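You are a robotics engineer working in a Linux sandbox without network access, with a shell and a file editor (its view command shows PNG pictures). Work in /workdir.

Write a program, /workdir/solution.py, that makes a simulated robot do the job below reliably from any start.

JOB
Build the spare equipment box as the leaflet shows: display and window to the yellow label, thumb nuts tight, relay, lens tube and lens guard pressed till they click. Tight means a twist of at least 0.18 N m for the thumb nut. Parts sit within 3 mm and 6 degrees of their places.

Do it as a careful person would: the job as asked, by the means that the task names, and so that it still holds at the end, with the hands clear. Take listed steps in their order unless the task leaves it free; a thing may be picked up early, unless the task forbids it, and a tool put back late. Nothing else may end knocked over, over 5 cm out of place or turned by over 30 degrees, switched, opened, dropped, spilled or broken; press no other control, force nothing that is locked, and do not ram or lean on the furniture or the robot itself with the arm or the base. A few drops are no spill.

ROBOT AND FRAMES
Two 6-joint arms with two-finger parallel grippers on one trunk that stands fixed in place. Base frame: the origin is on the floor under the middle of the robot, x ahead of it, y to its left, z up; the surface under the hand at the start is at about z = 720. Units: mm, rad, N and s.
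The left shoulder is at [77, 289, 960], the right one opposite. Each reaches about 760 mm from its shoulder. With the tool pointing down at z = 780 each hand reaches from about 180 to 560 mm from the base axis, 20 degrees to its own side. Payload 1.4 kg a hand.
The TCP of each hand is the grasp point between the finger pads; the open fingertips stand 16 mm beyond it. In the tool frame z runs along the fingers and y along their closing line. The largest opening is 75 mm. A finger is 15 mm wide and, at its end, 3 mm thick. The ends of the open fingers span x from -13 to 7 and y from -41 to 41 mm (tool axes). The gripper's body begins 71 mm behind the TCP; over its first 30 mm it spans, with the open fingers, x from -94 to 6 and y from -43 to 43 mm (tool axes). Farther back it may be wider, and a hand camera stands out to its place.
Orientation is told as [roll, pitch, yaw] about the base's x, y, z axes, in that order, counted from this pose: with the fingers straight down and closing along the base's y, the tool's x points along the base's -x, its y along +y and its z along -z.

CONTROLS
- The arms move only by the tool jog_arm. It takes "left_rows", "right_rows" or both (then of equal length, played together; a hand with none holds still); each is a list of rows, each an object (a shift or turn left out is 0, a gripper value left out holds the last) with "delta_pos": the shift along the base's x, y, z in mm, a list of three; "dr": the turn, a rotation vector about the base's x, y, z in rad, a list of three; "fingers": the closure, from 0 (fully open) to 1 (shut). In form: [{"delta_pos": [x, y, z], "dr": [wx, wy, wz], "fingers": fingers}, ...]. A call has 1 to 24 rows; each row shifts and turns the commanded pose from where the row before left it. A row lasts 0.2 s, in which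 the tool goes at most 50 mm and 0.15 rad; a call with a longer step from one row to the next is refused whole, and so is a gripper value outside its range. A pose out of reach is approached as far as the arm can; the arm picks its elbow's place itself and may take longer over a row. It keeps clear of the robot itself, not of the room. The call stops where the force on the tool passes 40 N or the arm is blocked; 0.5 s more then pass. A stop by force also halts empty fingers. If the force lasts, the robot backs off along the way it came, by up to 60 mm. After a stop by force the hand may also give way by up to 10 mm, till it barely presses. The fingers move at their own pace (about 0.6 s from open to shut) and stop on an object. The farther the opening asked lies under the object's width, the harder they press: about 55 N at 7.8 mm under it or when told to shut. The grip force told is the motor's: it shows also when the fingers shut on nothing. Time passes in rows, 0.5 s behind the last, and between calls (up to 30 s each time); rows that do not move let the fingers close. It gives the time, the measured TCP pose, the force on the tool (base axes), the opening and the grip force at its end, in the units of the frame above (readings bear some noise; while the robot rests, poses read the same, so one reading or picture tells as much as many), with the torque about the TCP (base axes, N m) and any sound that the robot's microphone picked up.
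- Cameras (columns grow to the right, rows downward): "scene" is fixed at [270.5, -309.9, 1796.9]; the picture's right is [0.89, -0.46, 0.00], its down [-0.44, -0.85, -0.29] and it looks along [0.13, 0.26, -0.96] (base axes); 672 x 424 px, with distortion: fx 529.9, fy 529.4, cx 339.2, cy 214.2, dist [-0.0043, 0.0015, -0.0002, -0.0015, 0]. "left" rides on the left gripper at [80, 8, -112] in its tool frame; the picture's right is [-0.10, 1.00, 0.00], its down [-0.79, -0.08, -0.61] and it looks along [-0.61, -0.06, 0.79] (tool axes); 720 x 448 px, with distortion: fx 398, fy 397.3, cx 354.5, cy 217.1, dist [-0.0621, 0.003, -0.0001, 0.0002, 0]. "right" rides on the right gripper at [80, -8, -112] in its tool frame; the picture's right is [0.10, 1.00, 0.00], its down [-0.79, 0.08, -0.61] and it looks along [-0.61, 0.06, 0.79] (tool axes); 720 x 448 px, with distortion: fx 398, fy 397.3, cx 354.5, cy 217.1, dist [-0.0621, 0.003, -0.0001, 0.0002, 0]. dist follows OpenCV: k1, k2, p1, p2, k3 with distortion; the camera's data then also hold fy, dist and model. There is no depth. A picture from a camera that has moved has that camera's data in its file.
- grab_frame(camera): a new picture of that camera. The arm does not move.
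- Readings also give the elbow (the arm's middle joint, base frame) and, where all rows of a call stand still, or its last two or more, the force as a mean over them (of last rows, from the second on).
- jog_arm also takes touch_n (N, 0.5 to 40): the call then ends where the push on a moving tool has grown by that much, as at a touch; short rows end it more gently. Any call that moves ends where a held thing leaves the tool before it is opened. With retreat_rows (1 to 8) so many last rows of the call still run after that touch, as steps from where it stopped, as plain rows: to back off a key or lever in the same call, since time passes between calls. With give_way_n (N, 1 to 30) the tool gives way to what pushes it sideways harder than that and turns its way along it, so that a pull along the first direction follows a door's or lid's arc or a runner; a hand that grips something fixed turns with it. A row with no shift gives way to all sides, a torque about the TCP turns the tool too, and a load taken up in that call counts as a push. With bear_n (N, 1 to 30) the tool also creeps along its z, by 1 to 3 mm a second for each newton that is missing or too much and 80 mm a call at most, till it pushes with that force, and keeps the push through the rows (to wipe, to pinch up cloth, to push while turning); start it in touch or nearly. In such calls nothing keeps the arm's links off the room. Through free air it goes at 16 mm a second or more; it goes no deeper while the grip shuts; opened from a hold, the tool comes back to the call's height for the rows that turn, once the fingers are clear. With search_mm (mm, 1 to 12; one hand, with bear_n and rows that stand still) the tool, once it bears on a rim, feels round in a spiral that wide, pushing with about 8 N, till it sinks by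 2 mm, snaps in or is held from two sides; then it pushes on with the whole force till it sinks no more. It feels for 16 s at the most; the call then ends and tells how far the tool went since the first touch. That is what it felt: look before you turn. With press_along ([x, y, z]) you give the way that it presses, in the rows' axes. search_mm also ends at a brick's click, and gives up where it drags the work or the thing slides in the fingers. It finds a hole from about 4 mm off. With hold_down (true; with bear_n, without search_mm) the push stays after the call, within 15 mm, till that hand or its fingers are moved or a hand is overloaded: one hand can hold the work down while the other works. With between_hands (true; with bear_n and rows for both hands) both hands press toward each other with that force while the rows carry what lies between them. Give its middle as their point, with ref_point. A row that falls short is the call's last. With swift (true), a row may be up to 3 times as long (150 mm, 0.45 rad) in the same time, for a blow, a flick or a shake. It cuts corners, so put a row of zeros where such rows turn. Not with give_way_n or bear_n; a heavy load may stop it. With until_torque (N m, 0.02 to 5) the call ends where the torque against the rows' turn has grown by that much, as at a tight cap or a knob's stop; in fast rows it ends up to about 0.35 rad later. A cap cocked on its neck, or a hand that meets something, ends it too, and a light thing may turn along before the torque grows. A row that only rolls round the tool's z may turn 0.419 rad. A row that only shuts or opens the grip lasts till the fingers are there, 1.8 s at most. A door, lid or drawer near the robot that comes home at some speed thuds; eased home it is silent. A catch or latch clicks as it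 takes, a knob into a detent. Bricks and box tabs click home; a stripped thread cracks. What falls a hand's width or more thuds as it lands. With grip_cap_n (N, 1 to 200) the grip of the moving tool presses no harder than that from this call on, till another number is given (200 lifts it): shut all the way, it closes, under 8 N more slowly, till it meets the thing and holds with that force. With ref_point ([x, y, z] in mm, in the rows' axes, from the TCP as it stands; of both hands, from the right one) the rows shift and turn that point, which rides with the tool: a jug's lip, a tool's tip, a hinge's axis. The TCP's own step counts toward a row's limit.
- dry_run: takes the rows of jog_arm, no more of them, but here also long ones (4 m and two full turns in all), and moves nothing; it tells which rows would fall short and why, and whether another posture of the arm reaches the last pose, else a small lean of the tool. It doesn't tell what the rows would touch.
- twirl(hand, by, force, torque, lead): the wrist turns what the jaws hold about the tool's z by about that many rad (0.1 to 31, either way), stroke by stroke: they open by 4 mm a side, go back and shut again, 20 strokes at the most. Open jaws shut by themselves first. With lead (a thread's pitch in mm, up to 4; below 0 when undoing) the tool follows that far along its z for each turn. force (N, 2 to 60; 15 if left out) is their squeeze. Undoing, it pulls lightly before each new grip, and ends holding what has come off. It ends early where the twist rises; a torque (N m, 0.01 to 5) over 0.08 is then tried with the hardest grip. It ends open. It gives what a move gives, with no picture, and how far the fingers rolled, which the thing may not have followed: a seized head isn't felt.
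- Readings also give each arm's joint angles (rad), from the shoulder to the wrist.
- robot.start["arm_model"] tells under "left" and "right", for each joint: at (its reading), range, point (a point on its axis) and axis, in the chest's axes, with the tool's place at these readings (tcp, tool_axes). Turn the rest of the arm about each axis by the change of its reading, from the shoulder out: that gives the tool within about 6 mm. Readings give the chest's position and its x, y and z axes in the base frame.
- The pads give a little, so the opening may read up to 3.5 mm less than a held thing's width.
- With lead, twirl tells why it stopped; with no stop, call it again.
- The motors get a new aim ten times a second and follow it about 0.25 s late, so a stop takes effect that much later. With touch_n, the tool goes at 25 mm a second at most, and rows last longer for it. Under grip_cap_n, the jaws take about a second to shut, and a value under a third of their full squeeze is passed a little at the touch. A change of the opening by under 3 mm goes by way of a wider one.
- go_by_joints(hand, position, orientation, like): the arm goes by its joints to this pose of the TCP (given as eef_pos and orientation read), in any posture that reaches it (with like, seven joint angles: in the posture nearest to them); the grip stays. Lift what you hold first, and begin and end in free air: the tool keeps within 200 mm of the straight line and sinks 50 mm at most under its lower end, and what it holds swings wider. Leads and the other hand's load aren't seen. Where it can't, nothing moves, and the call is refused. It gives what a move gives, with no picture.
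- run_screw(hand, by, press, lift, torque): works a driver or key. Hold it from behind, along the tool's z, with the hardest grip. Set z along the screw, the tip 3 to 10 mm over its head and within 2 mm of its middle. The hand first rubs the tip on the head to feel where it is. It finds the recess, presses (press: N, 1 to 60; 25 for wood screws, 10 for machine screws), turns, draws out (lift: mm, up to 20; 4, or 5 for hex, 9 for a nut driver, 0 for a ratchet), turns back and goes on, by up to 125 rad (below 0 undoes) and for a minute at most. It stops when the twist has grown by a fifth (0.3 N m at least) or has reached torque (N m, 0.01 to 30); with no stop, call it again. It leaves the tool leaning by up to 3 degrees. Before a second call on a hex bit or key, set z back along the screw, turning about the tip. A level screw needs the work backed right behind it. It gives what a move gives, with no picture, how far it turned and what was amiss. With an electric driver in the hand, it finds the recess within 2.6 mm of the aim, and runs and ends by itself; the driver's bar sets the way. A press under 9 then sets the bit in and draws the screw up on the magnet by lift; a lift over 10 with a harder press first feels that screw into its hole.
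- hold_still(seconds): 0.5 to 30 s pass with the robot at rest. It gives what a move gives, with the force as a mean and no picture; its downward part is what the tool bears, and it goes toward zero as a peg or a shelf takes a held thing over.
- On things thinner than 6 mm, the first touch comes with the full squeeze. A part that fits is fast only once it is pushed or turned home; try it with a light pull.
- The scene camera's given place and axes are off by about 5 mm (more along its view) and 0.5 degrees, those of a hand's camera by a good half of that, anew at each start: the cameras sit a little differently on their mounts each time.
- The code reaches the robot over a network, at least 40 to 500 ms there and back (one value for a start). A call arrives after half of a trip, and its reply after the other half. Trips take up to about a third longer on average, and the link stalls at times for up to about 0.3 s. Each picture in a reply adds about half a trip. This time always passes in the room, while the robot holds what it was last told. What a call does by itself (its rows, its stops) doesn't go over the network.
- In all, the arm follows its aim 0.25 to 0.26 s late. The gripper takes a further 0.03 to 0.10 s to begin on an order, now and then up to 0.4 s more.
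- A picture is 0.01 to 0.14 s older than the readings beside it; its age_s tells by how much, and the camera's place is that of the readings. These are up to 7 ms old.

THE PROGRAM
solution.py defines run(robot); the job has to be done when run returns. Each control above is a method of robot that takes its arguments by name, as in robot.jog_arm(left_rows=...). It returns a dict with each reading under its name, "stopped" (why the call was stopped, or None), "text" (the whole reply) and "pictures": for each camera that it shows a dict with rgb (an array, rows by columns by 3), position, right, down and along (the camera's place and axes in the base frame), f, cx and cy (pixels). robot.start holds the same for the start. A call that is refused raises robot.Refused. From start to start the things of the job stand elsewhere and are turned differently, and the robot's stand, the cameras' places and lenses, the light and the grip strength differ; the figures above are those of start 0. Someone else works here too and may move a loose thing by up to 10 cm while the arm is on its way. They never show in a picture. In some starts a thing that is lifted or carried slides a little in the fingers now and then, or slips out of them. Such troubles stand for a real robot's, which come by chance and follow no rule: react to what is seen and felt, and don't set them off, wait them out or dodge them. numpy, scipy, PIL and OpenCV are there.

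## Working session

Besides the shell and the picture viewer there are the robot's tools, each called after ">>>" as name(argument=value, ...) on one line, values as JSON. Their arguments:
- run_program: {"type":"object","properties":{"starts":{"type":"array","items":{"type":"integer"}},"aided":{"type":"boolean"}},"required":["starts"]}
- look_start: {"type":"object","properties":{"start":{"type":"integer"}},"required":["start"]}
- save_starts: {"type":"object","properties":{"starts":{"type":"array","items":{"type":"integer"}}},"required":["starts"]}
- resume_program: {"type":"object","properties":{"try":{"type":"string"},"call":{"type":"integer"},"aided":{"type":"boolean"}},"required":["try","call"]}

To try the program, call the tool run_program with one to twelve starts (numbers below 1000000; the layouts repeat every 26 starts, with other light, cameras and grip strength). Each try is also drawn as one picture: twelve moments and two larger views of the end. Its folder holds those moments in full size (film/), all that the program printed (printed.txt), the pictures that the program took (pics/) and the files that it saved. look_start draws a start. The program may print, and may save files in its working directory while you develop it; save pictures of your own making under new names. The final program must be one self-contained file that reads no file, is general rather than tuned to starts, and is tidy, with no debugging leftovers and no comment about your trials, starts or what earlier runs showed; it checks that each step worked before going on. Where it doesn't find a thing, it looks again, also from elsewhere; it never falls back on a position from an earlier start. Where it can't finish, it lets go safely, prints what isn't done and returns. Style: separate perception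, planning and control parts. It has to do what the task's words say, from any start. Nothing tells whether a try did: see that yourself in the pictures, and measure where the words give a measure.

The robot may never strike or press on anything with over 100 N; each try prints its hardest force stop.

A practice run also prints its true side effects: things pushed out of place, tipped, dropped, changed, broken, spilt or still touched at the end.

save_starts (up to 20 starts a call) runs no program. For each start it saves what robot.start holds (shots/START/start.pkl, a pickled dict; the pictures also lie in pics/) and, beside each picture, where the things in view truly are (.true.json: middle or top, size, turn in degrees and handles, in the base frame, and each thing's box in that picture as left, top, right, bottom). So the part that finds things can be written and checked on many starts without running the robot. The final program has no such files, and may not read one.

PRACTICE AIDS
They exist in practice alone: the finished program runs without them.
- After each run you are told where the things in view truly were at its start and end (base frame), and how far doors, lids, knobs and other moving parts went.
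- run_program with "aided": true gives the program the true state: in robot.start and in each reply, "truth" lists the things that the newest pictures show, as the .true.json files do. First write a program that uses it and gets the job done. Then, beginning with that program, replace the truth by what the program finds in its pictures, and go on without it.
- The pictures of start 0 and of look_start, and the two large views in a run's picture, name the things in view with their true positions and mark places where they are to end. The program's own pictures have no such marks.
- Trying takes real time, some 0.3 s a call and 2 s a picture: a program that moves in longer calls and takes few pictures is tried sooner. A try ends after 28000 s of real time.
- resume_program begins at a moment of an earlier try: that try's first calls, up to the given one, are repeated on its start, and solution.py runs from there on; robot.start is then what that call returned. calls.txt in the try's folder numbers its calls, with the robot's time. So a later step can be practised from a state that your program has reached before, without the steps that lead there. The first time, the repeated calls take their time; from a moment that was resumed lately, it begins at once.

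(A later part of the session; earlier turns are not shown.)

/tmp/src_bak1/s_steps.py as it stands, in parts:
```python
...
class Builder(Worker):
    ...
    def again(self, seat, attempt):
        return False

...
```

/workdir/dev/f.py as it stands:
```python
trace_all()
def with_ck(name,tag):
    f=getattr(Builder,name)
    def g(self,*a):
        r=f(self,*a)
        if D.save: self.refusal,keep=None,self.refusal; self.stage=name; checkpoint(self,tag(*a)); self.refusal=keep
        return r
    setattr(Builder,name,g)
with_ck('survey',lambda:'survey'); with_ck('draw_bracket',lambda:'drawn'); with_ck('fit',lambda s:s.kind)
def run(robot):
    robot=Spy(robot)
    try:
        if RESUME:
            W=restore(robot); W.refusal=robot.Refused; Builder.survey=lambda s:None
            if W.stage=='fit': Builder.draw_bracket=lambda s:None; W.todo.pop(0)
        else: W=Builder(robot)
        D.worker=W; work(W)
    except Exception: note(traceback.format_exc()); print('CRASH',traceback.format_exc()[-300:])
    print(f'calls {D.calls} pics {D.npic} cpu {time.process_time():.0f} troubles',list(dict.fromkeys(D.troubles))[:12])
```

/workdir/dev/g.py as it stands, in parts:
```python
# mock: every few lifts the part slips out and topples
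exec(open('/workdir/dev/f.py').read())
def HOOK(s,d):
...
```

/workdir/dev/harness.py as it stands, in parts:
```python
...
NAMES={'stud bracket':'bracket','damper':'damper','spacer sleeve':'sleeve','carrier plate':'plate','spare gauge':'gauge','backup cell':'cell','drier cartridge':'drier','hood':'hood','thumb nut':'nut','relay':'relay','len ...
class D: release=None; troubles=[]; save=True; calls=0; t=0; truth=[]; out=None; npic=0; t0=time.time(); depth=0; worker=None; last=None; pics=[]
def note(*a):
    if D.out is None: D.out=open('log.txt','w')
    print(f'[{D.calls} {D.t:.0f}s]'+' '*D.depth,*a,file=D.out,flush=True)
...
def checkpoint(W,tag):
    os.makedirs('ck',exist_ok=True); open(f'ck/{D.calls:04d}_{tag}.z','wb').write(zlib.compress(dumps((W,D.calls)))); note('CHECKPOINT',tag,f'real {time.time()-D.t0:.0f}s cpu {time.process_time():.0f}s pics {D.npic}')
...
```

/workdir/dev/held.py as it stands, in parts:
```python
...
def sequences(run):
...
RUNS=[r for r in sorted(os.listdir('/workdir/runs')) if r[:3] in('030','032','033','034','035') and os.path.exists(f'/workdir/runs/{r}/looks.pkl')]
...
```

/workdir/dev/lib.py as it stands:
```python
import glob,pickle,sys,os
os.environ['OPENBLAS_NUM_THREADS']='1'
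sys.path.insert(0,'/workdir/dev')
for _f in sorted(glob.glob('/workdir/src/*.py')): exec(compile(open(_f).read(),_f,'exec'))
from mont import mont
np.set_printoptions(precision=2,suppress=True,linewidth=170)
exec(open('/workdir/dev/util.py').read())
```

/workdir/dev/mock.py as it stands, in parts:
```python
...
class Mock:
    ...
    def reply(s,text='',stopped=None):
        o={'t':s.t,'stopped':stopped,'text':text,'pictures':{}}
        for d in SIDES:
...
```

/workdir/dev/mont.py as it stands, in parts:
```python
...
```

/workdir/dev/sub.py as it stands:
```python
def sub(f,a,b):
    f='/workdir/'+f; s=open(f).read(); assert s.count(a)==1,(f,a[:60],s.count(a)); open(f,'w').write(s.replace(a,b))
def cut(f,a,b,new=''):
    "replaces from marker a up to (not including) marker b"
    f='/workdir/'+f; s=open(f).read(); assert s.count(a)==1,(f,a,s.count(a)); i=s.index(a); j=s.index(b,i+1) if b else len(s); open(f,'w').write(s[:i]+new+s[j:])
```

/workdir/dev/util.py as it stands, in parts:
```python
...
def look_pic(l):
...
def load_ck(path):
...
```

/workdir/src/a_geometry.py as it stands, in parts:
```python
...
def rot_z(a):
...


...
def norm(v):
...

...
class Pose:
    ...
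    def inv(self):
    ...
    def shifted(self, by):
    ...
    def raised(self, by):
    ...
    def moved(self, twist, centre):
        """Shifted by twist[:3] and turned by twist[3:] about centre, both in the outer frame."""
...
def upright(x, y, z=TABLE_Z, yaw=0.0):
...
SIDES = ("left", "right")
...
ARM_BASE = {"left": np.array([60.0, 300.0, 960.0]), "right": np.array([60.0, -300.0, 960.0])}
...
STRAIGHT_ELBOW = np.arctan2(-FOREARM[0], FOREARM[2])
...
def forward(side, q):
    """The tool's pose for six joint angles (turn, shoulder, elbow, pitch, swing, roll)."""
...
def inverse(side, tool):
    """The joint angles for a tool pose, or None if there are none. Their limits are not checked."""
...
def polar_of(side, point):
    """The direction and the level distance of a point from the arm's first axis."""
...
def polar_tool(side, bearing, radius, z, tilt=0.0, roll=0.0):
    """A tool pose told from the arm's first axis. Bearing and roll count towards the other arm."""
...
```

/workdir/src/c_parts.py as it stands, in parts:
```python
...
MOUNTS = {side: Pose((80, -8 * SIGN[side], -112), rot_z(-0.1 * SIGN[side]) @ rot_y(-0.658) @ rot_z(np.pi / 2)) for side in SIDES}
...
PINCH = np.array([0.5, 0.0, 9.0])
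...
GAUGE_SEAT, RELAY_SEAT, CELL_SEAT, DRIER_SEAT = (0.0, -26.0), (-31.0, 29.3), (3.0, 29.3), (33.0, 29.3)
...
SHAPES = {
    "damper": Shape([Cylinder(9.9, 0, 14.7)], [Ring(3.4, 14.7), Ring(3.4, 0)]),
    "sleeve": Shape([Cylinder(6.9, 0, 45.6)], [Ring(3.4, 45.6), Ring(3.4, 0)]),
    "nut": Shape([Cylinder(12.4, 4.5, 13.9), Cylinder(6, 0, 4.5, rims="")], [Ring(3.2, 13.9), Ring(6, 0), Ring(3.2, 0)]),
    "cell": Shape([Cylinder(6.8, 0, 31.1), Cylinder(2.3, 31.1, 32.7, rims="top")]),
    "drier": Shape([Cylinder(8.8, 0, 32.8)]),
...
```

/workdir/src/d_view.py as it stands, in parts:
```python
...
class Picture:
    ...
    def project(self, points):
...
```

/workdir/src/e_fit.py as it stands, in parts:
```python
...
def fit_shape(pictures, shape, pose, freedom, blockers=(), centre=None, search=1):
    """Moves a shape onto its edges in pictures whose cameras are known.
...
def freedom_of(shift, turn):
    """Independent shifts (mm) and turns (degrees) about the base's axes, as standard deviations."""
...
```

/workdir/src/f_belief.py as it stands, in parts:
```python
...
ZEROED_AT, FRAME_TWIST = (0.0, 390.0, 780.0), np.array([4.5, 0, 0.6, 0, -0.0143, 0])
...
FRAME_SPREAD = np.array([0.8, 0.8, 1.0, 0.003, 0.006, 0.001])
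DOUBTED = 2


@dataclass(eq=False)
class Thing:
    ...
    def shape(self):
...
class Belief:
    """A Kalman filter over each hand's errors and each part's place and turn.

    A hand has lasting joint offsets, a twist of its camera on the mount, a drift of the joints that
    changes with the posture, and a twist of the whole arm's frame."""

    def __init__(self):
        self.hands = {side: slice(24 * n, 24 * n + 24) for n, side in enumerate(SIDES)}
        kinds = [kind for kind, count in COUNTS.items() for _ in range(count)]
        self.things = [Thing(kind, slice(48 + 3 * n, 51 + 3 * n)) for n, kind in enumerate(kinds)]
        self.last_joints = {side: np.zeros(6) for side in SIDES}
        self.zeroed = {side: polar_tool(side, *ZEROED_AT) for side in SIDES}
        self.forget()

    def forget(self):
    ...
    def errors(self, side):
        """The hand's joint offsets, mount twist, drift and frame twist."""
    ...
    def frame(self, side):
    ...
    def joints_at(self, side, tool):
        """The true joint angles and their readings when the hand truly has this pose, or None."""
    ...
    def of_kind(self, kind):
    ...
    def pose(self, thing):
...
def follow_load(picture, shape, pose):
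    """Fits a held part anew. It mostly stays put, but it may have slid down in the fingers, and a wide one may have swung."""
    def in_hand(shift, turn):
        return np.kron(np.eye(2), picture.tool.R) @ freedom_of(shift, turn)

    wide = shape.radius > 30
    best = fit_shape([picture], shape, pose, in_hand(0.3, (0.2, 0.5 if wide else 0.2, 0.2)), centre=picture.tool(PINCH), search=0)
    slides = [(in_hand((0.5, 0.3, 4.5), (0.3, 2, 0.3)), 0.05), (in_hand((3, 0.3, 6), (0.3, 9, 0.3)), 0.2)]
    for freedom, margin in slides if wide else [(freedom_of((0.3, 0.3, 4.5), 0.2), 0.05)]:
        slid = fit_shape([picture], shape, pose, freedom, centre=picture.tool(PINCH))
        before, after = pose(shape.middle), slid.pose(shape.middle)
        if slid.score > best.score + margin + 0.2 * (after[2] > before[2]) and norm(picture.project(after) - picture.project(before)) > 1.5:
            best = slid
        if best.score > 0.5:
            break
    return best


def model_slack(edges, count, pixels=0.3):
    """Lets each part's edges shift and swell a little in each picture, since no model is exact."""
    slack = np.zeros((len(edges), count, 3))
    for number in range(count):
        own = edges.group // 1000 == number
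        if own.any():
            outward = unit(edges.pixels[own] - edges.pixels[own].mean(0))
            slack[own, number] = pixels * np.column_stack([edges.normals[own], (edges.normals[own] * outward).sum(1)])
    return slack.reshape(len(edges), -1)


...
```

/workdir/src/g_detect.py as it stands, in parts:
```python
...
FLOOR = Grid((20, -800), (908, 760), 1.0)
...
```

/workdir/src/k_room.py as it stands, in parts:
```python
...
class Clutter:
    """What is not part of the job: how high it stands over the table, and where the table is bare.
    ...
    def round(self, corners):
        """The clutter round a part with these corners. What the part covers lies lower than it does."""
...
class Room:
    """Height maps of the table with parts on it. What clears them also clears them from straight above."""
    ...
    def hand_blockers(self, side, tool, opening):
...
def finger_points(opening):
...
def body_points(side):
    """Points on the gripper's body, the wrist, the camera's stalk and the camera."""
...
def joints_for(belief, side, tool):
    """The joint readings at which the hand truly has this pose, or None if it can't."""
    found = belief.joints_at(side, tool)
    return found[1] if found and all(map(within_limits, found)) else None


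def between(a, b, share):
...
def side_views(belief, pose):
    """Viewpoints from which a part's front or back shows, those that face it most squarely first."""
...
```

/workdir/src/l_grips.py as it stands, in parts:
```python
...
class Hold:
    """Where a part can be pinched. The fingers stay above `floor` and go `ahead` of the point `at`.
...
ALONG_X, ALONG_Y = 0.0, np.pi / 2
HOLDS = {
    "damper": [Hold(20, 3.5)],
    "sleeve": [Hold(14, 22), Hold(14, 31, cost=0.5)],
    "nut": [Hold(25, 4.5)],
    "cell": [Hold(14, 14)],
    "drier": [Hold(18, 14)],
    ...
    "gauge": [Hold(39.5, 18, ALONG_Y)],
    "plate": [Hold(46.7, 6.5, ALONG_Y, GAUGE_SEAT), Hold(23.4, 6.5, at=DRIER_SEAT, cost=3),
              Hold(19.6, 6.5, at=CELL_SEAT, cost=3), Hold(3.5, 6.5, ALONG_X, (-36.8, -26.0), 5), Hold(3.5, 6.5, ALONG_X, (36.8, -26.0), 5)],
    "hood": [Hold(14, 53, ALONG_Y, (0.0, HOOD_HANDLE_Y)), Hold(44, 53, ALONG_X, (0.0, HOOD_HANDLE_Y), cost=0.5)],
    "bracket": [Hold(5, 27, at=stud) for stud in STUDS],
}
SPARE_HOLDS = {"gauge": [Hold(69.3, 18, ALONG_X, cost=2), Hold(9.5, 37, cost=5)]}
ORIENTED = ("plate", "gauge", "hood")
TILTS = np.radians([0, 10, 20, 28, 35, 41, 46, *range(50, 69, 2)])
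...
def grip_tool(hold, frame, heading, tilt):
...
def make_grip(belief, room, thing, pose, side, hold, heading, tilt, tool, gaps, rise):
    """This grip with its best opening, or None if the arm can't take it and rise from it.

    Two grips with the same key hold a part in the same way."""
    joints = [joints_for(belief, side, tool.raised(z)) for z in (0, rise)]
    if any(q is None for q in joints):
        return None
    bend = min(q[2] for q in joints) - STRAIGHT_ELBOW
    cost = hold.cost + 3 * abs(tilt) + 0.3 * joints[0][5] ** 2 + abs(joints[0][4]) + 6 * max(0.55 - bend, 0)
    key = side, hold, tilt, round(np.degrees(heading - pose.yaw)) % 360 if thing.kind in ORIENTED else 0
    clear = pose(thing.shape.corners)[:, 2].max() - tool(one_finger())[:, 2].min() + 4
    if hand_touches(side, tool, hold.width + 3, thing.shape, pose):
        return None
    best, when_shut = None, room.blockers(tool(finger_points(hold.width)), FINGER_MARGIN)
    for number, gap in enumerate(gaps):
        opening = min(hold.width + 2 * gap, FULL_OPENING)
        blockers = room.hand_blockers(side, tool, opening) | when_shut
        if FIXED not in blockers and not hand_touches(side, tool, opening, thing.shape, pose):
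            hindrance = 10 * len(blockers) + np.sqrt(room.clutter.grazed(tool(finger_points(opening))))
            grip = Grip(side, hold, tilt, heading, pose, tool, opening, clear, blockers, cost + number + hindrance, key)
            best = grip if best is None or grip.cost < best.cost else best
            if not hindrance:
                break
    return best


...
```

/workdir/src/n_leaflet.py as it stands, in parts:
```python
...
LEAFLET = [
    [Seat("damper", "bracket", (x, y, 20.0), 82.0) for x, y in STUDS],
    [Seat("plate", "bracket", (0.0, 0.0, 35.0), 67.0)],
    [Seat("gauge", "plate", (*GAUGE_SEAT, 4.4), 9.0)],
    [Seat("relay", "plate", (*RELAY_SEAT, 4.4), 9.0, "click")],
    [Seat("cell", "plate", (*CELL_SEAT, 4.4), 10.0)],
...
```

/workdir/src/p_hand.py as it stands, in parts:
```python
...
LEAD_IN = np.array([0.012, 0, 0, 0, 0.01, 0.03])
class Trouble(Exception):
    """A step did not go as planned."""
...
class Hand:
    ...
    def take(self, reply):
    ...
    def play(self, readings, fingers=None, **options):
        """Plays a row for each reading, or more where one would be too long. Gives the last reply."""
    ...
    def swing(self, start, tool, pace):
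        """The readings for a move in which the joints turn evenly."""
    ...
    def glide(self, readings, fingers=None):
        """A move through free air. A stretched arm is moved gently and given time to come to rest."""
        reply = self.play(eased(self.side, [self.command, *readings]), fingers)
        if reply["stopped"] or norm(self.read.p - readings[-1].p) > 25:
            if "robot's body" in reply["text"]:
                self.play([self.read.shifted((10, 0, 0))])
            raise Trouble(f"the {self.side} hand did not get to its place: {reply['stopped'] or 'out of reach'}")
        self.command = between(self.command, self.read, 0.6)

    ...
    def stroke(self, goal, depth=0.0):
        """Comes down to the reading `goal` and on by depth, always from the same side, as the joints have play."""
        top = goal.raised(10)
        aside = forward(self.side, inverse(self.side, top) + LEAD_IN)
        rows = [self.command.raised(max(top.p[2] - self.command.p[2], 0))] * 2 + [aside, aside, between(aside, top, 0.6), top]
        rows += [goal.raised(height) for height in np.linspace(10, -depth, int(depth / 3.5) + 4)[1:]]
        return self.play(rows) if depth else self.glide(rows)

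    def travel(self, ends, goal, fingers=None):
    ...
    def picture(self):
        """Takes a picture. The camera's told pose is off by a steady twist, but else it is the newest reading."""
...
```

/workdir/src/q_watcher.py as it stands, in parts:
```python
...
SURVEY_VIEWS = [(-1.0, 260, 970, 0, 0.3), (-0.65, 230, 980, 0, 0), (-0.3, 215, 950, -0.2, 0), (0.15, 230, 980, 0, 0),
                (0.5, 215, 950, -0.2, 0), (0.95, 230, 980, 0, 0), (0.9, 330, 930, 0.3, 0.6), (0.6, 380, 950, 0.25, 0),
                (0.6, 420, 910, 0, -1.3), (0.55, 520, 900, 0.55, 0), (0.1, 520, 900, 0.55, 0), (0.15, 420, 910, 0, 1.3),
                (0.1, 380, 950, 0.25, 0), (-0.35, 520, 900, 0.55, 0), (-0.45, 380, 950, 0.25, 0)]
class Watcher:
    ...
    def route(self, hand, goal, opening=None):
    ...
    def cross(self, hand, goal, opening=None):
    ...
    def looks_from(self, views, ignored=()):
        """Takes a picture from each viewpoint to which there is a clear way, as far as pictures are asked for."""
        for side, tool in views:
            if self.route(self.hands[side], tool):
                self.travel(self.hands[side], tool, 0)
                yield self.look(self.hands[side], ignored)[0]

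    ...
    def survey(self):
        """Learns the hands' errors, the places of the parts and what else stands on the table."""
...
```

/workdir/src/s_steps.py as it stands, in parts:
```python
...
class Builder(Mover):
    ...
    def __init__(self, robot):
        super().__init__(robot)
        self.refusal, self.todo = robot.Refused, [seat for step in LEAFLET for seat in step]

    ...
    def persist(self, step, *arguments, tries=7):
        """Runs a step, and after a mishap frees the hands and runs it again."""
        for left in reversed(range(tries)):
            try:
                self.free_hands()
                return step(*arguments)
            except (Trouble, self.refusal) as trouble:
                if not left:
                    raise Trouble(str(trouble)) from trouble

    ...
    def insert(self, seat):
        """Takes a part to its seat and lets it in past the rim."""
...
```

View /tmp/a.png

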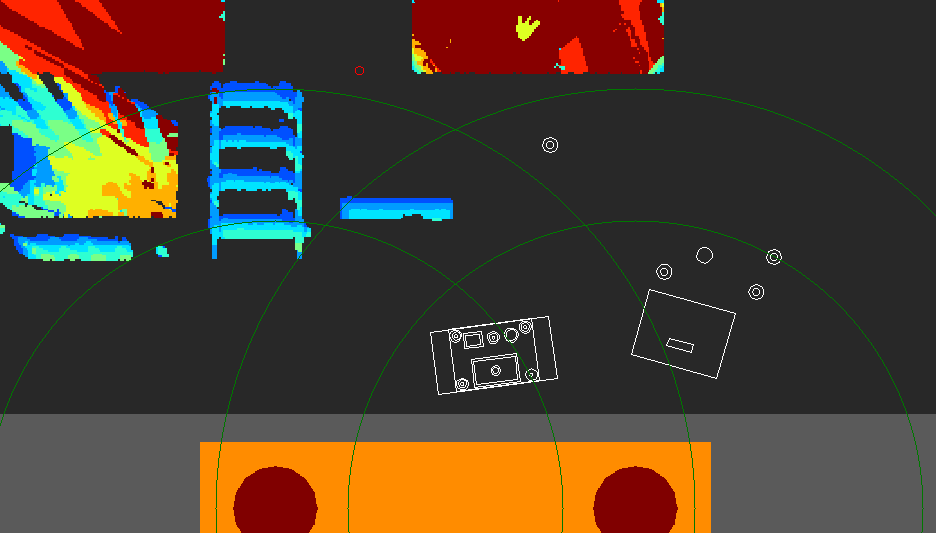

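```bash
cd /workdir; cat > /tmp/t3.py <<'E'
exec(open('/workdir/dev/lib.py').read())
room=Room(Clutter(*np.zeros((2,*FLOOR.size[::-1]),np.uint8)),{})
B=Belief()
for p in (upright(272,-303,720,np.radians(-82)),upright(280,-263,720,np.radians(100))):
    for side,tool in side_views(B,p)[:6]:
        pts=np.vstack([tool(finger_points(0)),tool(body_points(side))]); q=joints_for(B,side,tool)
        d=np.hypot(*(pts[:,:2]-ARM_BASE[side][:2]).T)
        print(side,tool.p,'q',q,room.hand_blockers(side,tool,0),'min r',d.min().round(),'at',pts[d.argmin()].round(),'min x',pts[pts[:,0].argmin()].round())
E
python /tmp/t3.py; grep -l "robot's body" runs/03[034]*/log.txt; grep -h "out of reach, appr" runs/03[34]*/log.txt | grep -v "211\.\|21[0-9]\.[0-9], -2" | cut -c1-300 | head -20; sed -n 1,60p dev/harness.py
```

```text
right [ 211.15 -294.14  891.97] q [ 0.03 -0.41  2.48  0.92  0.01  0.05] {'fixed'} min r 34.0 at [  93. -293.  997.] min x [  93. -293.  997.]
right [ 210.78 -342.76  886.96] q [-0.25 -0.45  2.52  0.94 -0.18 -0.92] set() min r 101.0 at [ 153. -338. 1088.] min x [ 114. -422.  983.]
right [ 213.96 -242.11  881.1 ] q [ 0.4  -0.44  2.54  0.9   0.27  1.1 ] set() min r 107.0 at [ 145. -235. 1078.] min x [ 102. -172.  968.]
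left [ 304.96 -193.34  858.73] q [-1.05  1.    0.83  0.94  0.42  0.81] set() min r 456.0 at [ 303.  -86. 1038.] min x [ 246. -222.  965.]
right [ 248.74 -383.84  881.1 ] q [-0.45 -0.16  2.35  1.03 -0.29 -1.85] set() min r 156.0 at [ 213. -328.  967.] min x [ 198. -411.  976.]
left [ 233.13 -216.55  874.41] q [-1.25  1.02  0.7   1.02  0.01 -0.02] set() min r 406.0 at [187. -86. 951.] min x [ 172. -162. 1067.]
right [ 207.12 -267.14  886.96] q [ 0.22 -0.5   2.55  0.86  0.01  0.05] {'fixed'} min r 26.0 at [  86. -298.  983.] min x [  83. -288.  983.]
right [ 219.69 -321.64  881.1 ] q [-0.17 -0.46  2.55  0.9  -0.26 -1.02] set() min r 100.0 at [ 152. -339. 1078.] min x [ 134. -423.  968.]
right [ 211.96 -213.53  881.1 ] q [ 0.56 -0.39  2.51  0.88  0.26  1.07] set() min r 116.0 at [ 143. -219. 1078.] min x [  89. -164.  968.]
left [ 302.81 -170.99  874.41] q [-1.07  1.02  0.7   1.15  0.29  0.79] set() min r 445.0 at [347. -40. 951.] min x [ 240. -216.  972.]
left [ 242.07 -187.92  881.1 ] q [-1.21  0.98  0.74  1.1   0.01 -0.02] set() min r 388.0 at [194. -64. 968.] min x [ 184. -150. 1078.]
right [ 271.65 -346.71  881.1 ] q [-0.25 -0.12  2.31  1.02 -0.29 -1.83] set() min r 167.0 at [ 227. -301.  978.] min x [ 227. -382.  976.]
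runs/030_start60/log.txt
runs/033_start103/log.txt
runs/033_start107/log.txt
runs/033_start80/log.txt
runs/034_start112/log.txt
runs/034_start124/log.txt
[171 370s]     ~ jog_a r 4 [-22.7 -13.5   0. ]  at [248.1, -36.6, 768.6] F [5.4, 0.9, -0.1] M [-0.04, 0.2, -0.11] op 3.1  right hand out of reach, approached as far as the arm can: row 4 (row 4: the arm would meet the robot's body; short by 3.0 mm and 0.0 rad)
[181 324s]     ~ jog_a r 4 [-15.4  -1.5   0. ]  at [262.5, 0.3, 776.5] F [7.4, 1.7, -2.3] M [0.05, 0.27, -0.1] op 5.2  right hand out of reach, approached as far as the arm can: row 4 (row 4: the arm would meet the robot's body; short by 3.0 mm and 0.0 rad)
[184 327s]     ~ jog_a r 8 [-12.3  -3.6  86.3]  at [248.5, -2.9, 775.2] F [0.8, 0.7, -1.0] M [-0.02, -0.06, -0.02] op 24.9  right hand out of reach, approached as far as the arm can: row 1 (row 1: the arm would meet the robot's body; short by 4.0 mm and 0.0 rad)
[185 328s]   ~ jog_a r 10 [  0.9  -1.3 105.6]  at [248.5, -2.7, 776.4] F [0.5, 0.9, -2.7] M [0.0, -0.05, 0.0] op 24.9  right hand out of reach, approached as far as the arm can: row 1 (row 1: the arm would meet the robot's body; short by 3.0 mm and 0.0 rad)
[950 1963s]     ~ jog_a r 2 [0. 0. 0.]  at [387.9, -45.6, 832.8] F [0.0, 0.1, 0.0] M [-0.01, -0.02, 0.01] op 34.6  right hand out of reach, approached as far as the arm can: row 1 (row 1: the arm can't take that pose from this posture; short by 0.0 mm and 0.052 rad)
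[1002 2034s]     ~ jog_a r 2 [0. 0. 0.]  at [284.0, 3.0, 833.2] F [-0.5, 0.0, 0.1] M [0.0, -0.02, 0.05] op 35.6  right hand out of reach, approached as far as the arm can: row 1 (row 1: the arm can't take that pose from this posture; short by 0.0 mm and 0.07 rad)
[155 270s]     ~ jog_a r 4 [-16.4  -1.3   0. ]  at [250.5, 50.3, 780.0] F [10.1, -1.7, 2.8] M [0.49, 0.78, -0.05] op 6.5  right hand out of reach, approached as far as the arm can: row 3 (row 3: the arm would meet the robot's body; short by 4.0 mm and 0.0 rad)
[158 272s]     ~ jog_a r 8 [-9.6 -2.9 86.3]  at [240.7, 48.4, 778.0] F [6.4, 3.0, -3.2] M [0.1, 0.08, 0.02] op 25.6  right hand out of reach, approached as far as the arm can: row 1 (row 1: the arm would meet the robot's body; short by 5.0 mm and 0.0 rad)
[1037 2313s]     ~ jog_a l 2 [0. 0. 0.]  at [411.0, 3.5, 833.0] F [0.0, 0.3, -0.2] M [0.02, 0.0, -0.02] op 34.9  left hand out of reach, approached as far as the arm can: row 1 (row 1: the arm can't take that pose from this posture; short by 0.0 mm and 0.052 rad)
[1054 2336s]     ~ jog_a l 2 [0. 0. 0.]  at [300.8, -41.8, 832.2] F [0.9, 0.6, -0.1] M [0.03, -0.01, 0.01] op 34.7  left hand out of reach, approached as far as the arm can: row 1 (row 1: the arm can't take that pose from this posture; short by 0.0 mm and 0.052 rad)
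[1041 1891s]     ~ jog_a l 2 [0. 0. 0.]  at [328.3, -22.9, 835.0] F [-0.6, 0.4, 0.2] M [0.03, -0.01, -0.04] op 35.1  left hand out of reach, approached as far as the arm can: row 1 (row 1: the arm can't take that pose from this posture; short by 0.0 mm and 0.052 rad)
[191 372s]     ~ jog_a r 13 [-172.2  200.7  -56.2]  at [209.5, -299.4, 924.2] F [0.3, 0.5, 1.1] M [0.05, 0.03, 0.0] op 0.0  right hand out of reach, approached as far as the arm can: row 12 (row 12: the arm would meet the robot's body; short by 4.0 mm and 0.0 rad)
[383 738s]     ~ jog_a r 13 [-178.7  190.4  -56.8]  at [208.0, -299.1, 924.2] F [5.9, 1.0, 7.1] M [-0.03, 1.54, -0.06] op 0.0  right hand out of reach, approached as far as the arm can: row 13 (row 13: the arm would meet the robot's body; short by 29.0 mm and 0.0 rad)
[705 1240s]     ~ jog_a r 2 [0. 0. 0.]  at [345.8, -95.7, 832.3] F [-0.6, 0.3, 0.3] M [0.02, -0.01, 0.01] op 34.8  right hand out of reach, approached as far as the arm can: row 1 (row 1: the arm can't take that pose from this posture; short by 0.0 mm and 0.052 rad)
[956 1836s]     ~ jog_a r 2 [0. 0. 0.]  at [347.2, 45.6, 835.2] F [0.3, 0.7, 0.9] M [0.03, 0.02, -0.01] op 34.8  right hand out of reach, approached as far as the arm can: row 1 (row 1: the arm can't take that pose from this posture; short by 0.0 mm and 0.052 rad)
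[865 1580s]     ~ jog_a r 2 [0. 0. 0.]  at [410.9, -75.2, 831.8] F [0.2, 0.8, 0.1] M [-0.01, 0.0, 0.0] op 35.5  right hand out of reach, approached as far as the arm can: row 1 (row 1: the arm can't take that pose from this posture; short by 0.0 mm and 0.052 rad)
[1068 2013s]     ~ jog_a r 2 [0. 0. 0.]  at [408.8, -75.3, 833.0] F [0.2, 0.4, 0.0] M [-0.02, 0.01, 0.0] op 35.2  right hand out of reach, approached as far as the arm can: row 1 (row 1: the arm can't take that pose from this posture; short by 0.0 mm and 0.07 rad)
# ---------------------------------------------------------------- dev harness
import pickle, io, base64, time, traceback, sys, zlib, os
np.set_printoptions(precision=1,suppress=True,linewidth=200)
NAMES={'stud bracket':'bracket','damper':'damper','spacer sleeve':'sleeve','carrier plate':'plate','spare gauge':'gauge','backup cell':'cell','drier cartridge':'drier','hood':'hood','thumb nut':'nut','relay':'relay','lens tube':'tube','lens guard':'guard'}
class D: release=None; troubles=[]; save=True; calls=0; t=0; truth=[]; out=None; npic=0; t0=time.time(); depth=0; worker=None; last=None; pics=[]
def note(*a):
    if D.out is None: D.out=open('log.txt','w')
    print(f'[{D.calls} {D.t:.0f}s]'+' '*D.depth,*a,file=D.out,flush=True)
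def short(x):
    if isinstance(x,np.floating): x=float(x)
    if isinstance(x,Pose): return f'P({x.p.round(1)} y{np.degrees(x.yaw):.0f}'+(f' LEAN{np.degrees(x.lean):.0f})' if 0.03<x.lean else ')')
    if isinstance(x,Thing): return f'{x.kind}#{x.slot.start//3-16}'
    if isinstance(x,Hand): return x.side
    if isinstance(x,Grip): return f'G({x.side} w{x.hold.width} t{np.degrees(x.tilt):.0f} h{np.degrees(x.heading):.0f} o{x.opening:.0f} c{x.cost:.1f} at{x.tool.p.round()} {[short(b) for b in x.blockers] or ""})'
    if isinstance(x,Move): return f'M({short(x.thing)} {short(x.pick)} -> {short(x.pose)} h{np.degrees(x.place.heading):.0f})'
    if isinstance(x,Drag): return f'Drag({short(x.poses[0])}->{short(x.poses[-1])} {short(x.grips[0])} {[short(b) for b in x.blockers]} c{x.cost:.1f})'
    if isinstance(x,Fit): return f'Fit({short(x.pose)} {x.score:.2f} {x.count})'
    if isinstance(x,Seat): return f'Seat({x.kind} {x.at})'
    if isinstance(x,np.ndarray) and x.ndim==1: return str(x.round(1))
    if isinstance(x,float): return f'{x:.2f}'
    if isinstance(x,(list,tuple,set)): return '['+' '.join(short(v) for v in list(x)[:6])+']' if not (len(x) and isinstance(list(x)[0],np.ndarray) and list(x)[0].ndim>1) else '[..]'
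    if isinstance(x,dict): return '{'+' '.join(f'{short(k)}:{short(v)}' for k,v in x.items())+'}' if 'text' not in x else 'reply'
    if isinstance(x,Picture): return 'pic'
    return str(x)[:90]
class Spy:
    def __init__(s,robot): s.robot=robot; s.start=robot.start; s.Refused=robot.Refused
    def __getattr__(s,name):
        def call(**k):
            cutting=name=='jog_arm' and D.release is not None
            if cutting:
                key='left_rows' if 'left_rows' in k else 'right_rows'; n,opening=D.release
                if n>len(k[key]) and len(k[key])==24: D.release=(max(n-24,3),opening); cutting=False
                else: k[key]=[dict(r) for r in k[key][:n]]; k[key][max(len(k[key])-3,0)]['fingers']=max(1-opening/75,0); D.release=None
            o=getattr(s.robot,name)(**k); D.calls+=1; D.t=o.get('t',D.t)
            if cutting: o['stopped']='the held thing left the tool (INJECTED)'
            if o.get('truth'): D.truth=o['truth']
            if name=='grab_frame': D.npic+=1; return o
            D.last=o
            side=k.get('hand') or ('left' if 'left_rows' in k else 'right'); rows=k.get(side+'_rows',[])
            extra=[l for l in o['text'].split('\n') if not l.startswith(('left_','right_','chest','t:','truth')) and 'joints allow' not in l]
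            note('  ~',name[:5],side[0],len(rows),np.sum([r['delta_pos'] for r in rows],0) if rows else '',{a:(np.round(b,2) if not isinstance(b,str) else b) for a,b in k.items() if 'rows' not in a and a!='hand'} or '',
                 'at',o[side+'_eef_pos'],'F',o[side+'_ft_force'],'M',o[side+'_moment'],'op',o[side+'_opening'],o['stopped'] or '',' | '.join(extra)[:500])
            return o
        return call
def trace(cls,*names,result=False):
    for name in names:
        def wrap_(f,name=name):
            def g(self,*a,**k):
                note(name,*[short(x) for x in a],*[f'{n}={short(x)}' for n,x in k.items()]); D.depth+=1
                try:
                    r=f(self,*a,**k)
                    if result: note('->',short(r))
                    return r
                except Exception as e:
                    if not getattr(e,'told',0): e.told=1; note('TROUBLE',e); D.troubles.append(f'{D.calls}:{e}')
                    raise
                finally: D.depth-=1
            return g
        if hasattr(cls,name): setattr(cls,name,wrap_(getattr(cls,name)))
def overlay(P,placed,col=(0,0,255),im=None):
```

```bash
cd /workdir; cat > /tmp/t4.py <<'E'
__name__='x'
exec(open('/workdir/dev/held.py').read())
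for run in RUNS:
    for s in list(sequences(run)):
        if s['kind'] not in ('plate','hood','gauge'): continue
        l0=s['first']; p=l0['pose']@s['seen']; tool=l0['tool']
        lever=abs(np.cross(p(SHAPES[s['kind']].middle)-tool(PINCH),tool.R[:,1])[2])
        rows=[]
        for l in s['looks']:
            c=[t for t in l['truth'] if NAMES.get(t['name'])==s['kind']]
            if c:
                a=l['pose']@s['seen']; b=l['pose']@l['held'][1]
                rows.append((l['call'],round(np.degrees(a.lean)),round(np.degrees(b.lean)),c[0]['tilt']))
        big=any(abs(r[1]-r[3])>3 for r in rows)
        print(run,s['kind'],'lever',round(lever),'op',l0['opening'],'SWING '+str(rows[:6]) if big else '')
E
python /tmp/t4.py > /tmp/t4.out; grep SWING /tmp/t4.out; awk '{k=$2" "(($4<8)?"lo":($4<25)?"mid":"hi"); n[k]++; if($7=="SWING")s[k]++} END{for(k in n)print k,n[k],s[k]+0}' /tmp/t4.out | sort
```

```text
030_start52 plate lever 45 op 22.7 SWING [(284, 0, 8, 11)]
032_start81 plate lever 26 op 2.3 SWING [(92, 1, 3, 6)]
033_start107 plate lever 24 op 2.2 SWING [(352, 1, 3, 6)]
033_start107 gauge lever 2 op 69.7 SWING [(423, 90, 89, 0)]
033_start80 plate lever 43 op 23.1 SWING [(295, 0, 8, 9)]
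033_start91 plate lever 44 op 22.8 SWING [(276, 1, 5, 9)]
033_start92 plate lever 43 op 23.2 SWING [(317, 0, 7, 9)]
034_start114 plate lever 43 op 23.1 SWING [(338, 1, 6, 32), (340, 4, 10, 28)]
034_start121 plate lever 44 op 22.6 SWING [(423, 1, 5, 5)]
gauge lo 62 1
hood lo 21 0
hood mid 16 0
plate hi 16 7
plate lo 45 0
plate mid 2 1
```

```bash
cd /workdir; cp -r src /tmp/src_bak7; python - <<'E'
import sys; sys.path.insert(0,'/workdir/dev')
from sub import *
f='src/l_grips.py'
sub(f,'''    "plate": [Hold(46.7, 6.5, ALONG_Y, GAUGE_SEAT), Hold(23.4, 6.5, at=DRIER_SEAT, cost=3),
              Hold(19.6, 6.5, at=CELL_SEAT, cost=3), Hold(3.5, 6.5, ALONG_X, (-36.8, -26.0), 5), Hold(3.5, 6.5, ALONG_X, (36.8, -26.0), 5)],
''','''    "plate": [Hold(46.7, 6.5, ALONG_Y, GAUGE_SEAT)],
''')
sub(f,'''SPARE_HOLDS = {"gauge": [Hold(69.3, 18, ALONG_X, cost=2), Hold(9.5, 37, cost=5)]}
''','''# Holds that serve only to move a part on the table.
SPARE_HOLDS = {
    "gauge": [Hold(69.3, 18, ALONG_X, cost=2), Hold(9.5, 37, cost=5)],
    "plate": [Hold(23.4, 6.5, at=DRIER_SEAT, cost=2), Hold(19.6, 6.5, at=CELL_SEAT, cost=2),
              Hold(3.5, 6.5, ALONG_X, (-36.8, -26.0), 4), Hold(3.5, 6.5, ALONG_X, (36.8, -26.0), 4)],
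}
''')
sub(f,'''    Two grips with the same key hold a part in the same way."""''','''    Two grips with the same key hold a part in the same way. A part whose middle lies off the closing line is apt to swing."""''')
sub(f,'''    cost = hold.cost + 3 * abs(tilt) + 0.3 * joints[0][5] ** 2 + abs(joints[0][4]) + 6 * max(0.55 - bend, 0)
''','''    lever = abs(np.cross(pose(thing.shape.middle) - tool(PINCH), tool.R[:, 1])[2]) * (thing.kind == "plate")
    cost = hold.cost + lever / 10 + 3 * abs(tilt) + 0.3 * joints[0][5] ** 2 + abs(joints[0][4]) + 6 * max(0.55 - bend, 0)
''')
f='src/q_watcher.py'
sub(f,'''        """Takes a picture from each viewpoint to which there is a clear way, as far as pictures are asked for."""
        for side, tool in views:
            if self.route(self.hands[side], tool):
''','''        """Takes a picture from each free viewpoint to which there is a clear way, as far as pictures are asked for."""
        for side, tool in views:
            if not self.room().hand_blockers(side, tool, 0) and self.route(self.hands[side], tool):
''')
f='src/f_belief.py'
sub(f,'''        self.zeroed = {side: polar_tool(side, *ZEROED_AT) for side in SIDES}
''','''        self.zeroed = {side: polar_tool(side, *ZEROED_AT) for side in SIDES}
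        self.barred = {side: [] for side in SIDES}
''')
sub(f,'''    changes with the posture, and a twist of the whole arm's frame."""''','''    changes with the posture, and a twist of the whole arm's frame. `barred` holds the readings that an arm would not take."""''')
f='src/k_room.py'
sub(f,'''    found = belief.joints_at(side, tool)
    return found[1] if found and all(map(within_limits, found)) else None
''','''    found = belief.joints_at(side, tool)
    able = found and all(map(within_limits, found)) and all(np.abs(found[1] - q).max() > 0.05 for q in belief.barred[side])
    return found[1] if able else None
''')
f='src/p_hand.py'
sub(f,'''            if "robot's body" in reply["text"]:
                self.play([self.read.shifted((10, 0, 0))])
''','''            goal = inverse(self.side, readings[-1])
            if goal is not None and "out of reach" in reply["text"] and norm(self.read.p - readings[-1].p) < 60:
                self.belief.barred[self.side].append(goal)
            if "robot's body" in reply["text"]:
                self.play([self.read.shifted((10, 0, 0))])
''')
sub(f,'''        top = goal.raised(10)
        aside = forward(self.side, inverse(self.side, top) + LEAD_IN)
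''','''        top = goal.raised(10)
        joints = inverse(self.side, top)
        if joints is None:
            raise Trouble(f"the {self.side} hand can't come down there")
        aside = forward(self.side, joints + LEAD_IN)
''')
E
grep -n "SURVEY_VIEWS" src/*.py; cat > /tmp/t5.py <<'E'
exec(open('/workdir/dev/lib.py').read())
room=Room(Clutter(*np.zeros((2,*FLOOR.size[::-1]),np.uint8)),{})
for k in range(4):
    turn=0.15*np.sin(2.0*k)
    print(k,[(s[0],i) for s in SIDES for i,(b,*r) in enumerate(SURVEY_VIEWS) if room.hand_blockers(s,polar_tool(s,b+turn,*r),0)])
for f in sorted(glob.glob('/workdir/runs/034*/ck/*survey.z')):
    W=load_ck(f); W.belief.barred={s:[] for s in SIDES}; room=W.room()
    print(f[14:26],[(s[0],i) for s in SIDES for i,(b,*r) in enumerate(SURVEY_VIEWS) if room.hand_blockers(s,polar_tool(s,b,*r),0)])
E
python /tmp/t5.py
```

```text
src/q_watcher.py:7:SURVEY_VIEWS = [(-1.0, 260, 970, 0, 0.3), (-0.65, 230, 980, 0, 0), (-0.3, 215, 950, -0.2, 0), (0.15, 230, 980, 0, 0),
src/q_watcher.py:88:        return list(self.looks_from((side, polar_tool(side, bearing + turn, *rest)) for side in SIDES for bearing, *rest in SURVEY_VIEWS))
0 []
1 []
2 []
3 []
034_start108 []
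034_start109 []
034_start113 [('l', 13)]
034_start114 []
034_start120 []
034_start121 []
034_start122 []
034_start125 []
034_start137 []
```

```bash
cd /workdir; python - <<'E'
import sys; sys.path.insert(0,'/workdir/dev')
from sub import *
f='src/f_belief.py'
cut(f,'''    wide = shape.radius > 30
''','''def model_slack''','''    wide, pinch = shape.radius > 30, picture.tool(PINCH)
    best = fit_shape([picture], shape, pose, in_hand(0.3, (0.2, 0.5 if wide else 0.2, 0.2)), centre=pinch, search=0)
    trials = [(0.0, in_hand((0.5, 0.3, 4.5), (0.3, 2, 0.3)) if wide else freedom_of((0.3, 0.3, 4.5), 0.2), 0.05)]
    trials += [(swing, in_hand((2, 0.3, 4), (0.3, 5, 0.3)), 0.2) for swing in SWINGS if wide]
    for swing, freedom, margin in trials:
        start = pose.moved(np.array([0, 0, 0, *swing * picture.tool.R[:, 1]]), pinch)
        slid = fit_shape([picture], shape, start, freedom, centre=pinch)
        before, after = pose(shape.middle), slid.pose(shape.middle)
        if slid.score > best.score + margin + 0.2 * (after[2] > before[2]) and norm(picture.project(after) - picture.project(before)) > 1.5:
            best = slid
        if best.score > 0.5:
            break
    return best


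''')
sub(f,'''DOUBTED = 2
''','''DOUBTED = 2
SWINGS = np.radians([0, 10, -10, 20, -20, 32, -32, 44, -44])
''')
E
sed -n '/^def follow_load/,/^def model_slack/p' src/f_belief.py; cat > /tmp/t6.py <<'E'
__name__='x'
exec(open('/workdir/dev/held.py').read())
import time
n=bad=0; t0=time.process_time()
for run in RUNS[int(sys.argv[1])::2]:
    for s in list(sequences(run)):
        if s['kind'] not in ('plate','hood','gauge'): continue
        seen=s['seen']; rows=[]; sh=SHAPES[s['kind']]
        for l in s['looks']:
            P=look_pic(l); f=follow_load(P,sh,P.pose@seen); seen=P.pose.inv()@f.pose
            c=[t for t in l['truth'] if NAMES.get(t['name'])==s['kind']]
            if c:
                old=l['pose']@l['held'][1]
                rows.append((l['call'],round(f.score,2),round(np.degrees(old.lean)),round(np.degrees(f.pose.lean)),c[0]['tilt'],round(f.pose(sh.corners)[:,2].min()-c[0]['foot_top_z'][0]))); n+=1
        if any(abs(r[3]-r[4])>2.5 or abs(r[2]-r[4])>2.5 or abs(r[5])>3 or r[1]<0.35 for r in rows): print(run,s['kind'],rows[:7],flush=True)
print(n,time.process_time()-t0)
E
python /tmp/t6.py 0 > /tmp/o0 & python /tmp/t6.py 1 > /tmp/o1; wait; cat /tmp/o0 /tmp/o1
```

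```text
def follow_load(picture, shape, pose):
    """Fits a held part anew. It mostly stays put, but it may have slid down in the fingers, and a wide one may have swung."""
    def in_hand(shift, turn):
        return np.kron(np.eye(2), picture.tool.R) @ freedom_of(shift, turn)

    wide, pinch = shape.radius > 30, picture.tool(PINCH)
    best = fit_shape([picture], shape, pose, in_hand(0.3, (0.2, 0.5 if wide else 0.2, 0.2)), centre=pinch, search=0)
    trials = [(0.0, in_hand((0.5, 0.3, 4.5), (0.3, 2, 0.3)) if wide else freedom_of((0.3, 0.3, 4.5), 0.2), 0.05)]
    trials += [(swing, in_hand((2, 0.3, 4), (0.3, 5, 0.3)), 0.2) for swing in SWINGS if wide]
    for swing, freedom, margin in trials:
        start = pose.moved(np.array([0, 0, 0, *swing * picture.tool.R[:, 1]]), pinch)
        slid = fit_shape([picture], shape, start, freedom, centre=pinch)
        before, after = pose(shape.middle), slid.pose(shape.middle)
        if slid.score > best.score + margin + 0.2 * (after[2] > before[2]) and norm(picture.project(after) - picture.project(before)) > 1.5:
            best = slid
        if best.score > 0.5:
            break
    return best


def model_slack(edges, count, pixels=0.3):
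030_start52 plate [(284, 0.41, 8, 8, 11, 4)]
032_start81 plate [(92, 0.31, 3, 3, 6, 2)]
033_start107 plate [(352, 0.29, 3, 3, 6, 1)]
033_start107 gauge [(423, 0.64, 89, 89, 0, -3)]
033_start91 plate [(276, 0.24, 5, 5, 9, 9)]
034_start114 plate [(338, 0.57, 6, 33, 32, -2), (340, 0.73, 10, 27, 28, 0)]
146 30.63576423
033_start92 plate [(317, 0.26, 7, 7, 9, 6)]
206 37.661698695999995
```

```bash
cd /workdir; python - <<'E'
import sys; sys.path.insert(0,'/workdir/dev')
from sub import *
f='src/s_steps.py'
sub(f,'''        self.refusal, self.todo = robot.Refused, [seat for step in LEAFLET for seat in step]''','''        self.todo = [seat for step in LEAFLET for seat in step]''')
sub(f,'''        """Runs a step, and after a mishap frees the hands and runs it again."""''','''        """Runs a step, and after a mishap of any kind, a refused call too, frees the hands and runs it again."""''')
sub(f,'''            except (Trouble, self.refusal) as trouble:''','''            except Exception as trouble:''')
sub('dev/f.py','''if D.save: self.refusal,keep=None,self.refusal; self.stage=name; checkpoint(self,tag(*a)); self.refusal=keep''','''if D.save: self.stage=name; checkpoint(self,tag(*a))''')
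sub('dev/f.py',''' W.refusal=robot.Refused;''','')
sub('dev/harness.py','''e.told=1; note('TROUBLE',e);''','''e.told=1; note('TROUBLE',e,'' if isinstance(e,Trouble) else 'CRASH '+traceback.format_exc());''')
E
cat > /tmp/t2.py <<'E'
exec(open('/workdir/dev/lib.py').read())
W=load_ck(sorted(glob.glob('/workdir/runs/034_start113/ck/*'))[-1]); B=W.belief; B.barred={s:[] for s in SIDES}
t=[t for t in B.of_kind('sleeve') if t.where=='table'][0]; pose=B.pose(t); print(B.errors('left')[1], MOUNTS['left'].p)
room=W.room(t); h0=HOLDS['sleeve'][0]; b=polar_of('left',pose.p)[0]; br=rot_z(b)[:,0]
for depth in (7,5.5,4.5):
    hold=replace(h0,floor=46-depth,ahead=-2)
    for tilt in range(64,75,1):
        tool=grip_tool(hold,pose,b,np.radians(tilt))
        def ok(tl,m):
            f=B.joints_at('left',tl); return f and min(f[0][2],f[1][2])>STRAIGHT_ELBOW+m
        s=[next((d for d in np.arange(-20,60,0.5) if ok(tool.shifted(-d*br),m)),None) for m in (0.14,0.05)]
        print(depth,tilt,s,'cam low',round(tool(body_points('left'))[:,2].min()-720,1),room.hand_blockers('left',tool,30))
E
python /tmp/t2.py; grep -h "pick .* t[56][0-9] " runs/03[34]*/log.txt | cut -c1-150
```

```text
[ 0.86  1.18  1.13 -0.01  0.   -0.  ] [  80.    8. -112.]
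7 64 [np.float64(15.5), np.float64(14.0)] cam low 14.8 set()
7 65 [np.float64(13.0), np.float64(12.0)] cam low 12.0 set()
7 66 [np.float64(11.0), np.float64(9.5)] cam low 9.1 set()
7 67 [np.float64(9.0), np.float64(7.5)] cam low 6.2 set()
7 68 [np.float64(7.0), np.float64(5.5)] cam low 3.4 {'fixed'}
7 69 [np.float64(5.0), np.float64(3.5)] cam low 0.6 {'fixed'}
7 70 [np.float64(3.0), np.float64(2.0)] cam low -2.3 {'fixed'}
7 71 [np.float64(1.5), np.float64(0.5)] cam low -5.1 {'fixed'}
7 72 [np.float64(0.0), np.float64(-1.5)] cam low -7.9 {'fixed'}
7 73 [np.float64(-1.5), np.float64(-3.0)] cam low -10.7 {'fixed'}
7 74 [np.float64(-3.0), np.float64(-4.0)] cam low -13.4 {'fixed'}
5.5 64 [np.float64(15.0), np.float64(14.0)] cam low 16.3 set()
5.5 65 [np.float64(13.0), np.float64(11.5)] cam low 13.5 set()
5.5 66 [np.float64(10.5), np.float64(9.5)] cam low 10.6 set()
5.5 67 [np.float64(8.5), np.float64(7.5)] cam low 7.7 set()
5.5 68 [np.float64(6.5), np.float64(5.5)] cam low 4.9 {'fixed'}
5.5 69 [np.float64(4.5), np.float64(3.5)] cam low 2.1 {'fixed'}
5.5 70 [np.float64(3.0), np.float64(2.0)] cam low -0.8 {'fixed'}
5.5 71 [np.float64(1.5), np.float64(0.0)] cam low -3.6 {'fixed'}
5.5 72 [np.float64(-0.5), np.float64(-1.5)] cam low -6.4 {'fixed'}
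5.5 73 [np.float64(-2.0), np.float64(-3.0)] cam low -9.2 {'fixed'}
5.5 74 [np.float64(-3.0), np.float64(-4.5)] cam low -11.9 {'fixed'}
4.5 64 [np.float64(15.0), np.float64(14.0)] cam low 17.3 set()
4.5 65 [np.float64(13.0), np.float64(11.5)] cam low 14.5 set()
4.5 66 [np.float64(10.5), np.float64(9.5)] cam low 11.6 set()
4.5 67 [np.float64(8.5), np.float64(7.5)] cam low 8.7 set()
4.5 68 [np.float64(6.5), np.float64(5.5)] cam low 5.9 set()
4.5 69 [np.float64(4.5), np.float64(3.5)] cam low 3.1 {'fixed'}
4.5 70 [np.float64(3.0), np.float64(1.5)] cam low 0.2 {'fixed'}
4.5 71 [np.float64(1.0), np.float64(0.0)] cam low -2.6 {'fixed'}
4.5 72 [np.float64(-0.5), np.float64(-1.5)] cam low -5.4 {'fixed'}
4.5 73 [np.float64(-2.0), np.float64(-3.0)] cam low -8.2 {'fixed'}
4.5 74 [np.float64(-3.5), np.float64(-4.5)] cam low -10.9 {'fixed'}
[404 839s]   pick relay#7 G(right w17.299999999999983 t52 h331 o37 c2.7 at[ 443. -509.  741.] )
[490 1022s]   pick drier#9 G(right w18 t58 h21 o38 c3.3 at[716. -53. 748.] )
[656 1365s]   pick sleeve#13 G(left w14 t56 h-0 o34 c3.1 at[744. 295. 757.] )
[525 922s]   pick tube#10 G(left w16 t56 h-33 o36 c4.3 at[722.  87. 742.] )
[473 785s]   pick sleeve#13 G(left w14 t52 h-21 o34 c2.7 at[687.  59. 757.] )
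[562 1140s]   pick sleeve#14 G(left w14 t52 h0 o34 c2.7 at[724. 305. 757.] )
[530 920s]   pick hood#15 G(right w44 t50 h14 o64 c3.1 at[ 698. -173.  789.] )
[304 560s]   pick gauge#6 G(right w9.5 t60 h18 o30 c8.1 at[719. -81. 771.] )
[491 866s]   pick sleeve#14 G(left w14 t58 h-38 o34 c3.3 at[708.  32. 756.] )
[535 953s]   pick sleeve#11 G(left w14 t56 h-18 o34 c3.0 at[725.  79. 757.] )
[267 503s]   pick damper#2 G(left w20 t50 h-25 o40 c2.6 at[640.  25. 739.] )
[352 642s]   pick gauge#6 G(right w39.5 t50 h345 o60 c3.3 at[639. -33. 754.] )
[612 962s]   pick hood#15 G(right w15 t56 h18 o35 c3.8 at[ 718. -451.  788.] )
[251 449s]   pick damper#1 G(right w20 t54 h-3 o40 c3.1 at[ 729. -160.  739.] )
[355 610s]   pick relay#7 G(right w18 t56 h25 o38 c3.3 at[701. -20. 749.] )
[330 599s]   pick plate#5 G(right w3.5 t54 h31 o24 c7.9 at[631.  86. 742.] )
[454 808s]   pick cell#8 G(right w14 t50 h21 o34 c2.6 at[683. -55. 750.] )
[318 528s]   pick damper#3 G(left w20 t54 h-12 o40 c4.0 at[735. 150. 739.] )
[410 688s]   pick plate#5 G(left w23.4 t56 h-53 o43 c6.7 at[677.  47. 741.] )
[471 960s]   pick drier#9 G(right w18 t54 h23 o38 c3.1 at[695. -30. 749.] )
[469 833s]   pick drier#9 G(right w18 t50 h16 o38 c2.7 at[ 714. -116.  750.] )
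[639 1071s]   pick hood#15 G(right w14 t66 h-51 o34 c4.6 at[ 734. -421.  786.] )
[1104 2051s]   pick guard#20 G(left w26 t55 h-8 o46 c4.6 at[713.  58. 739.] )
```

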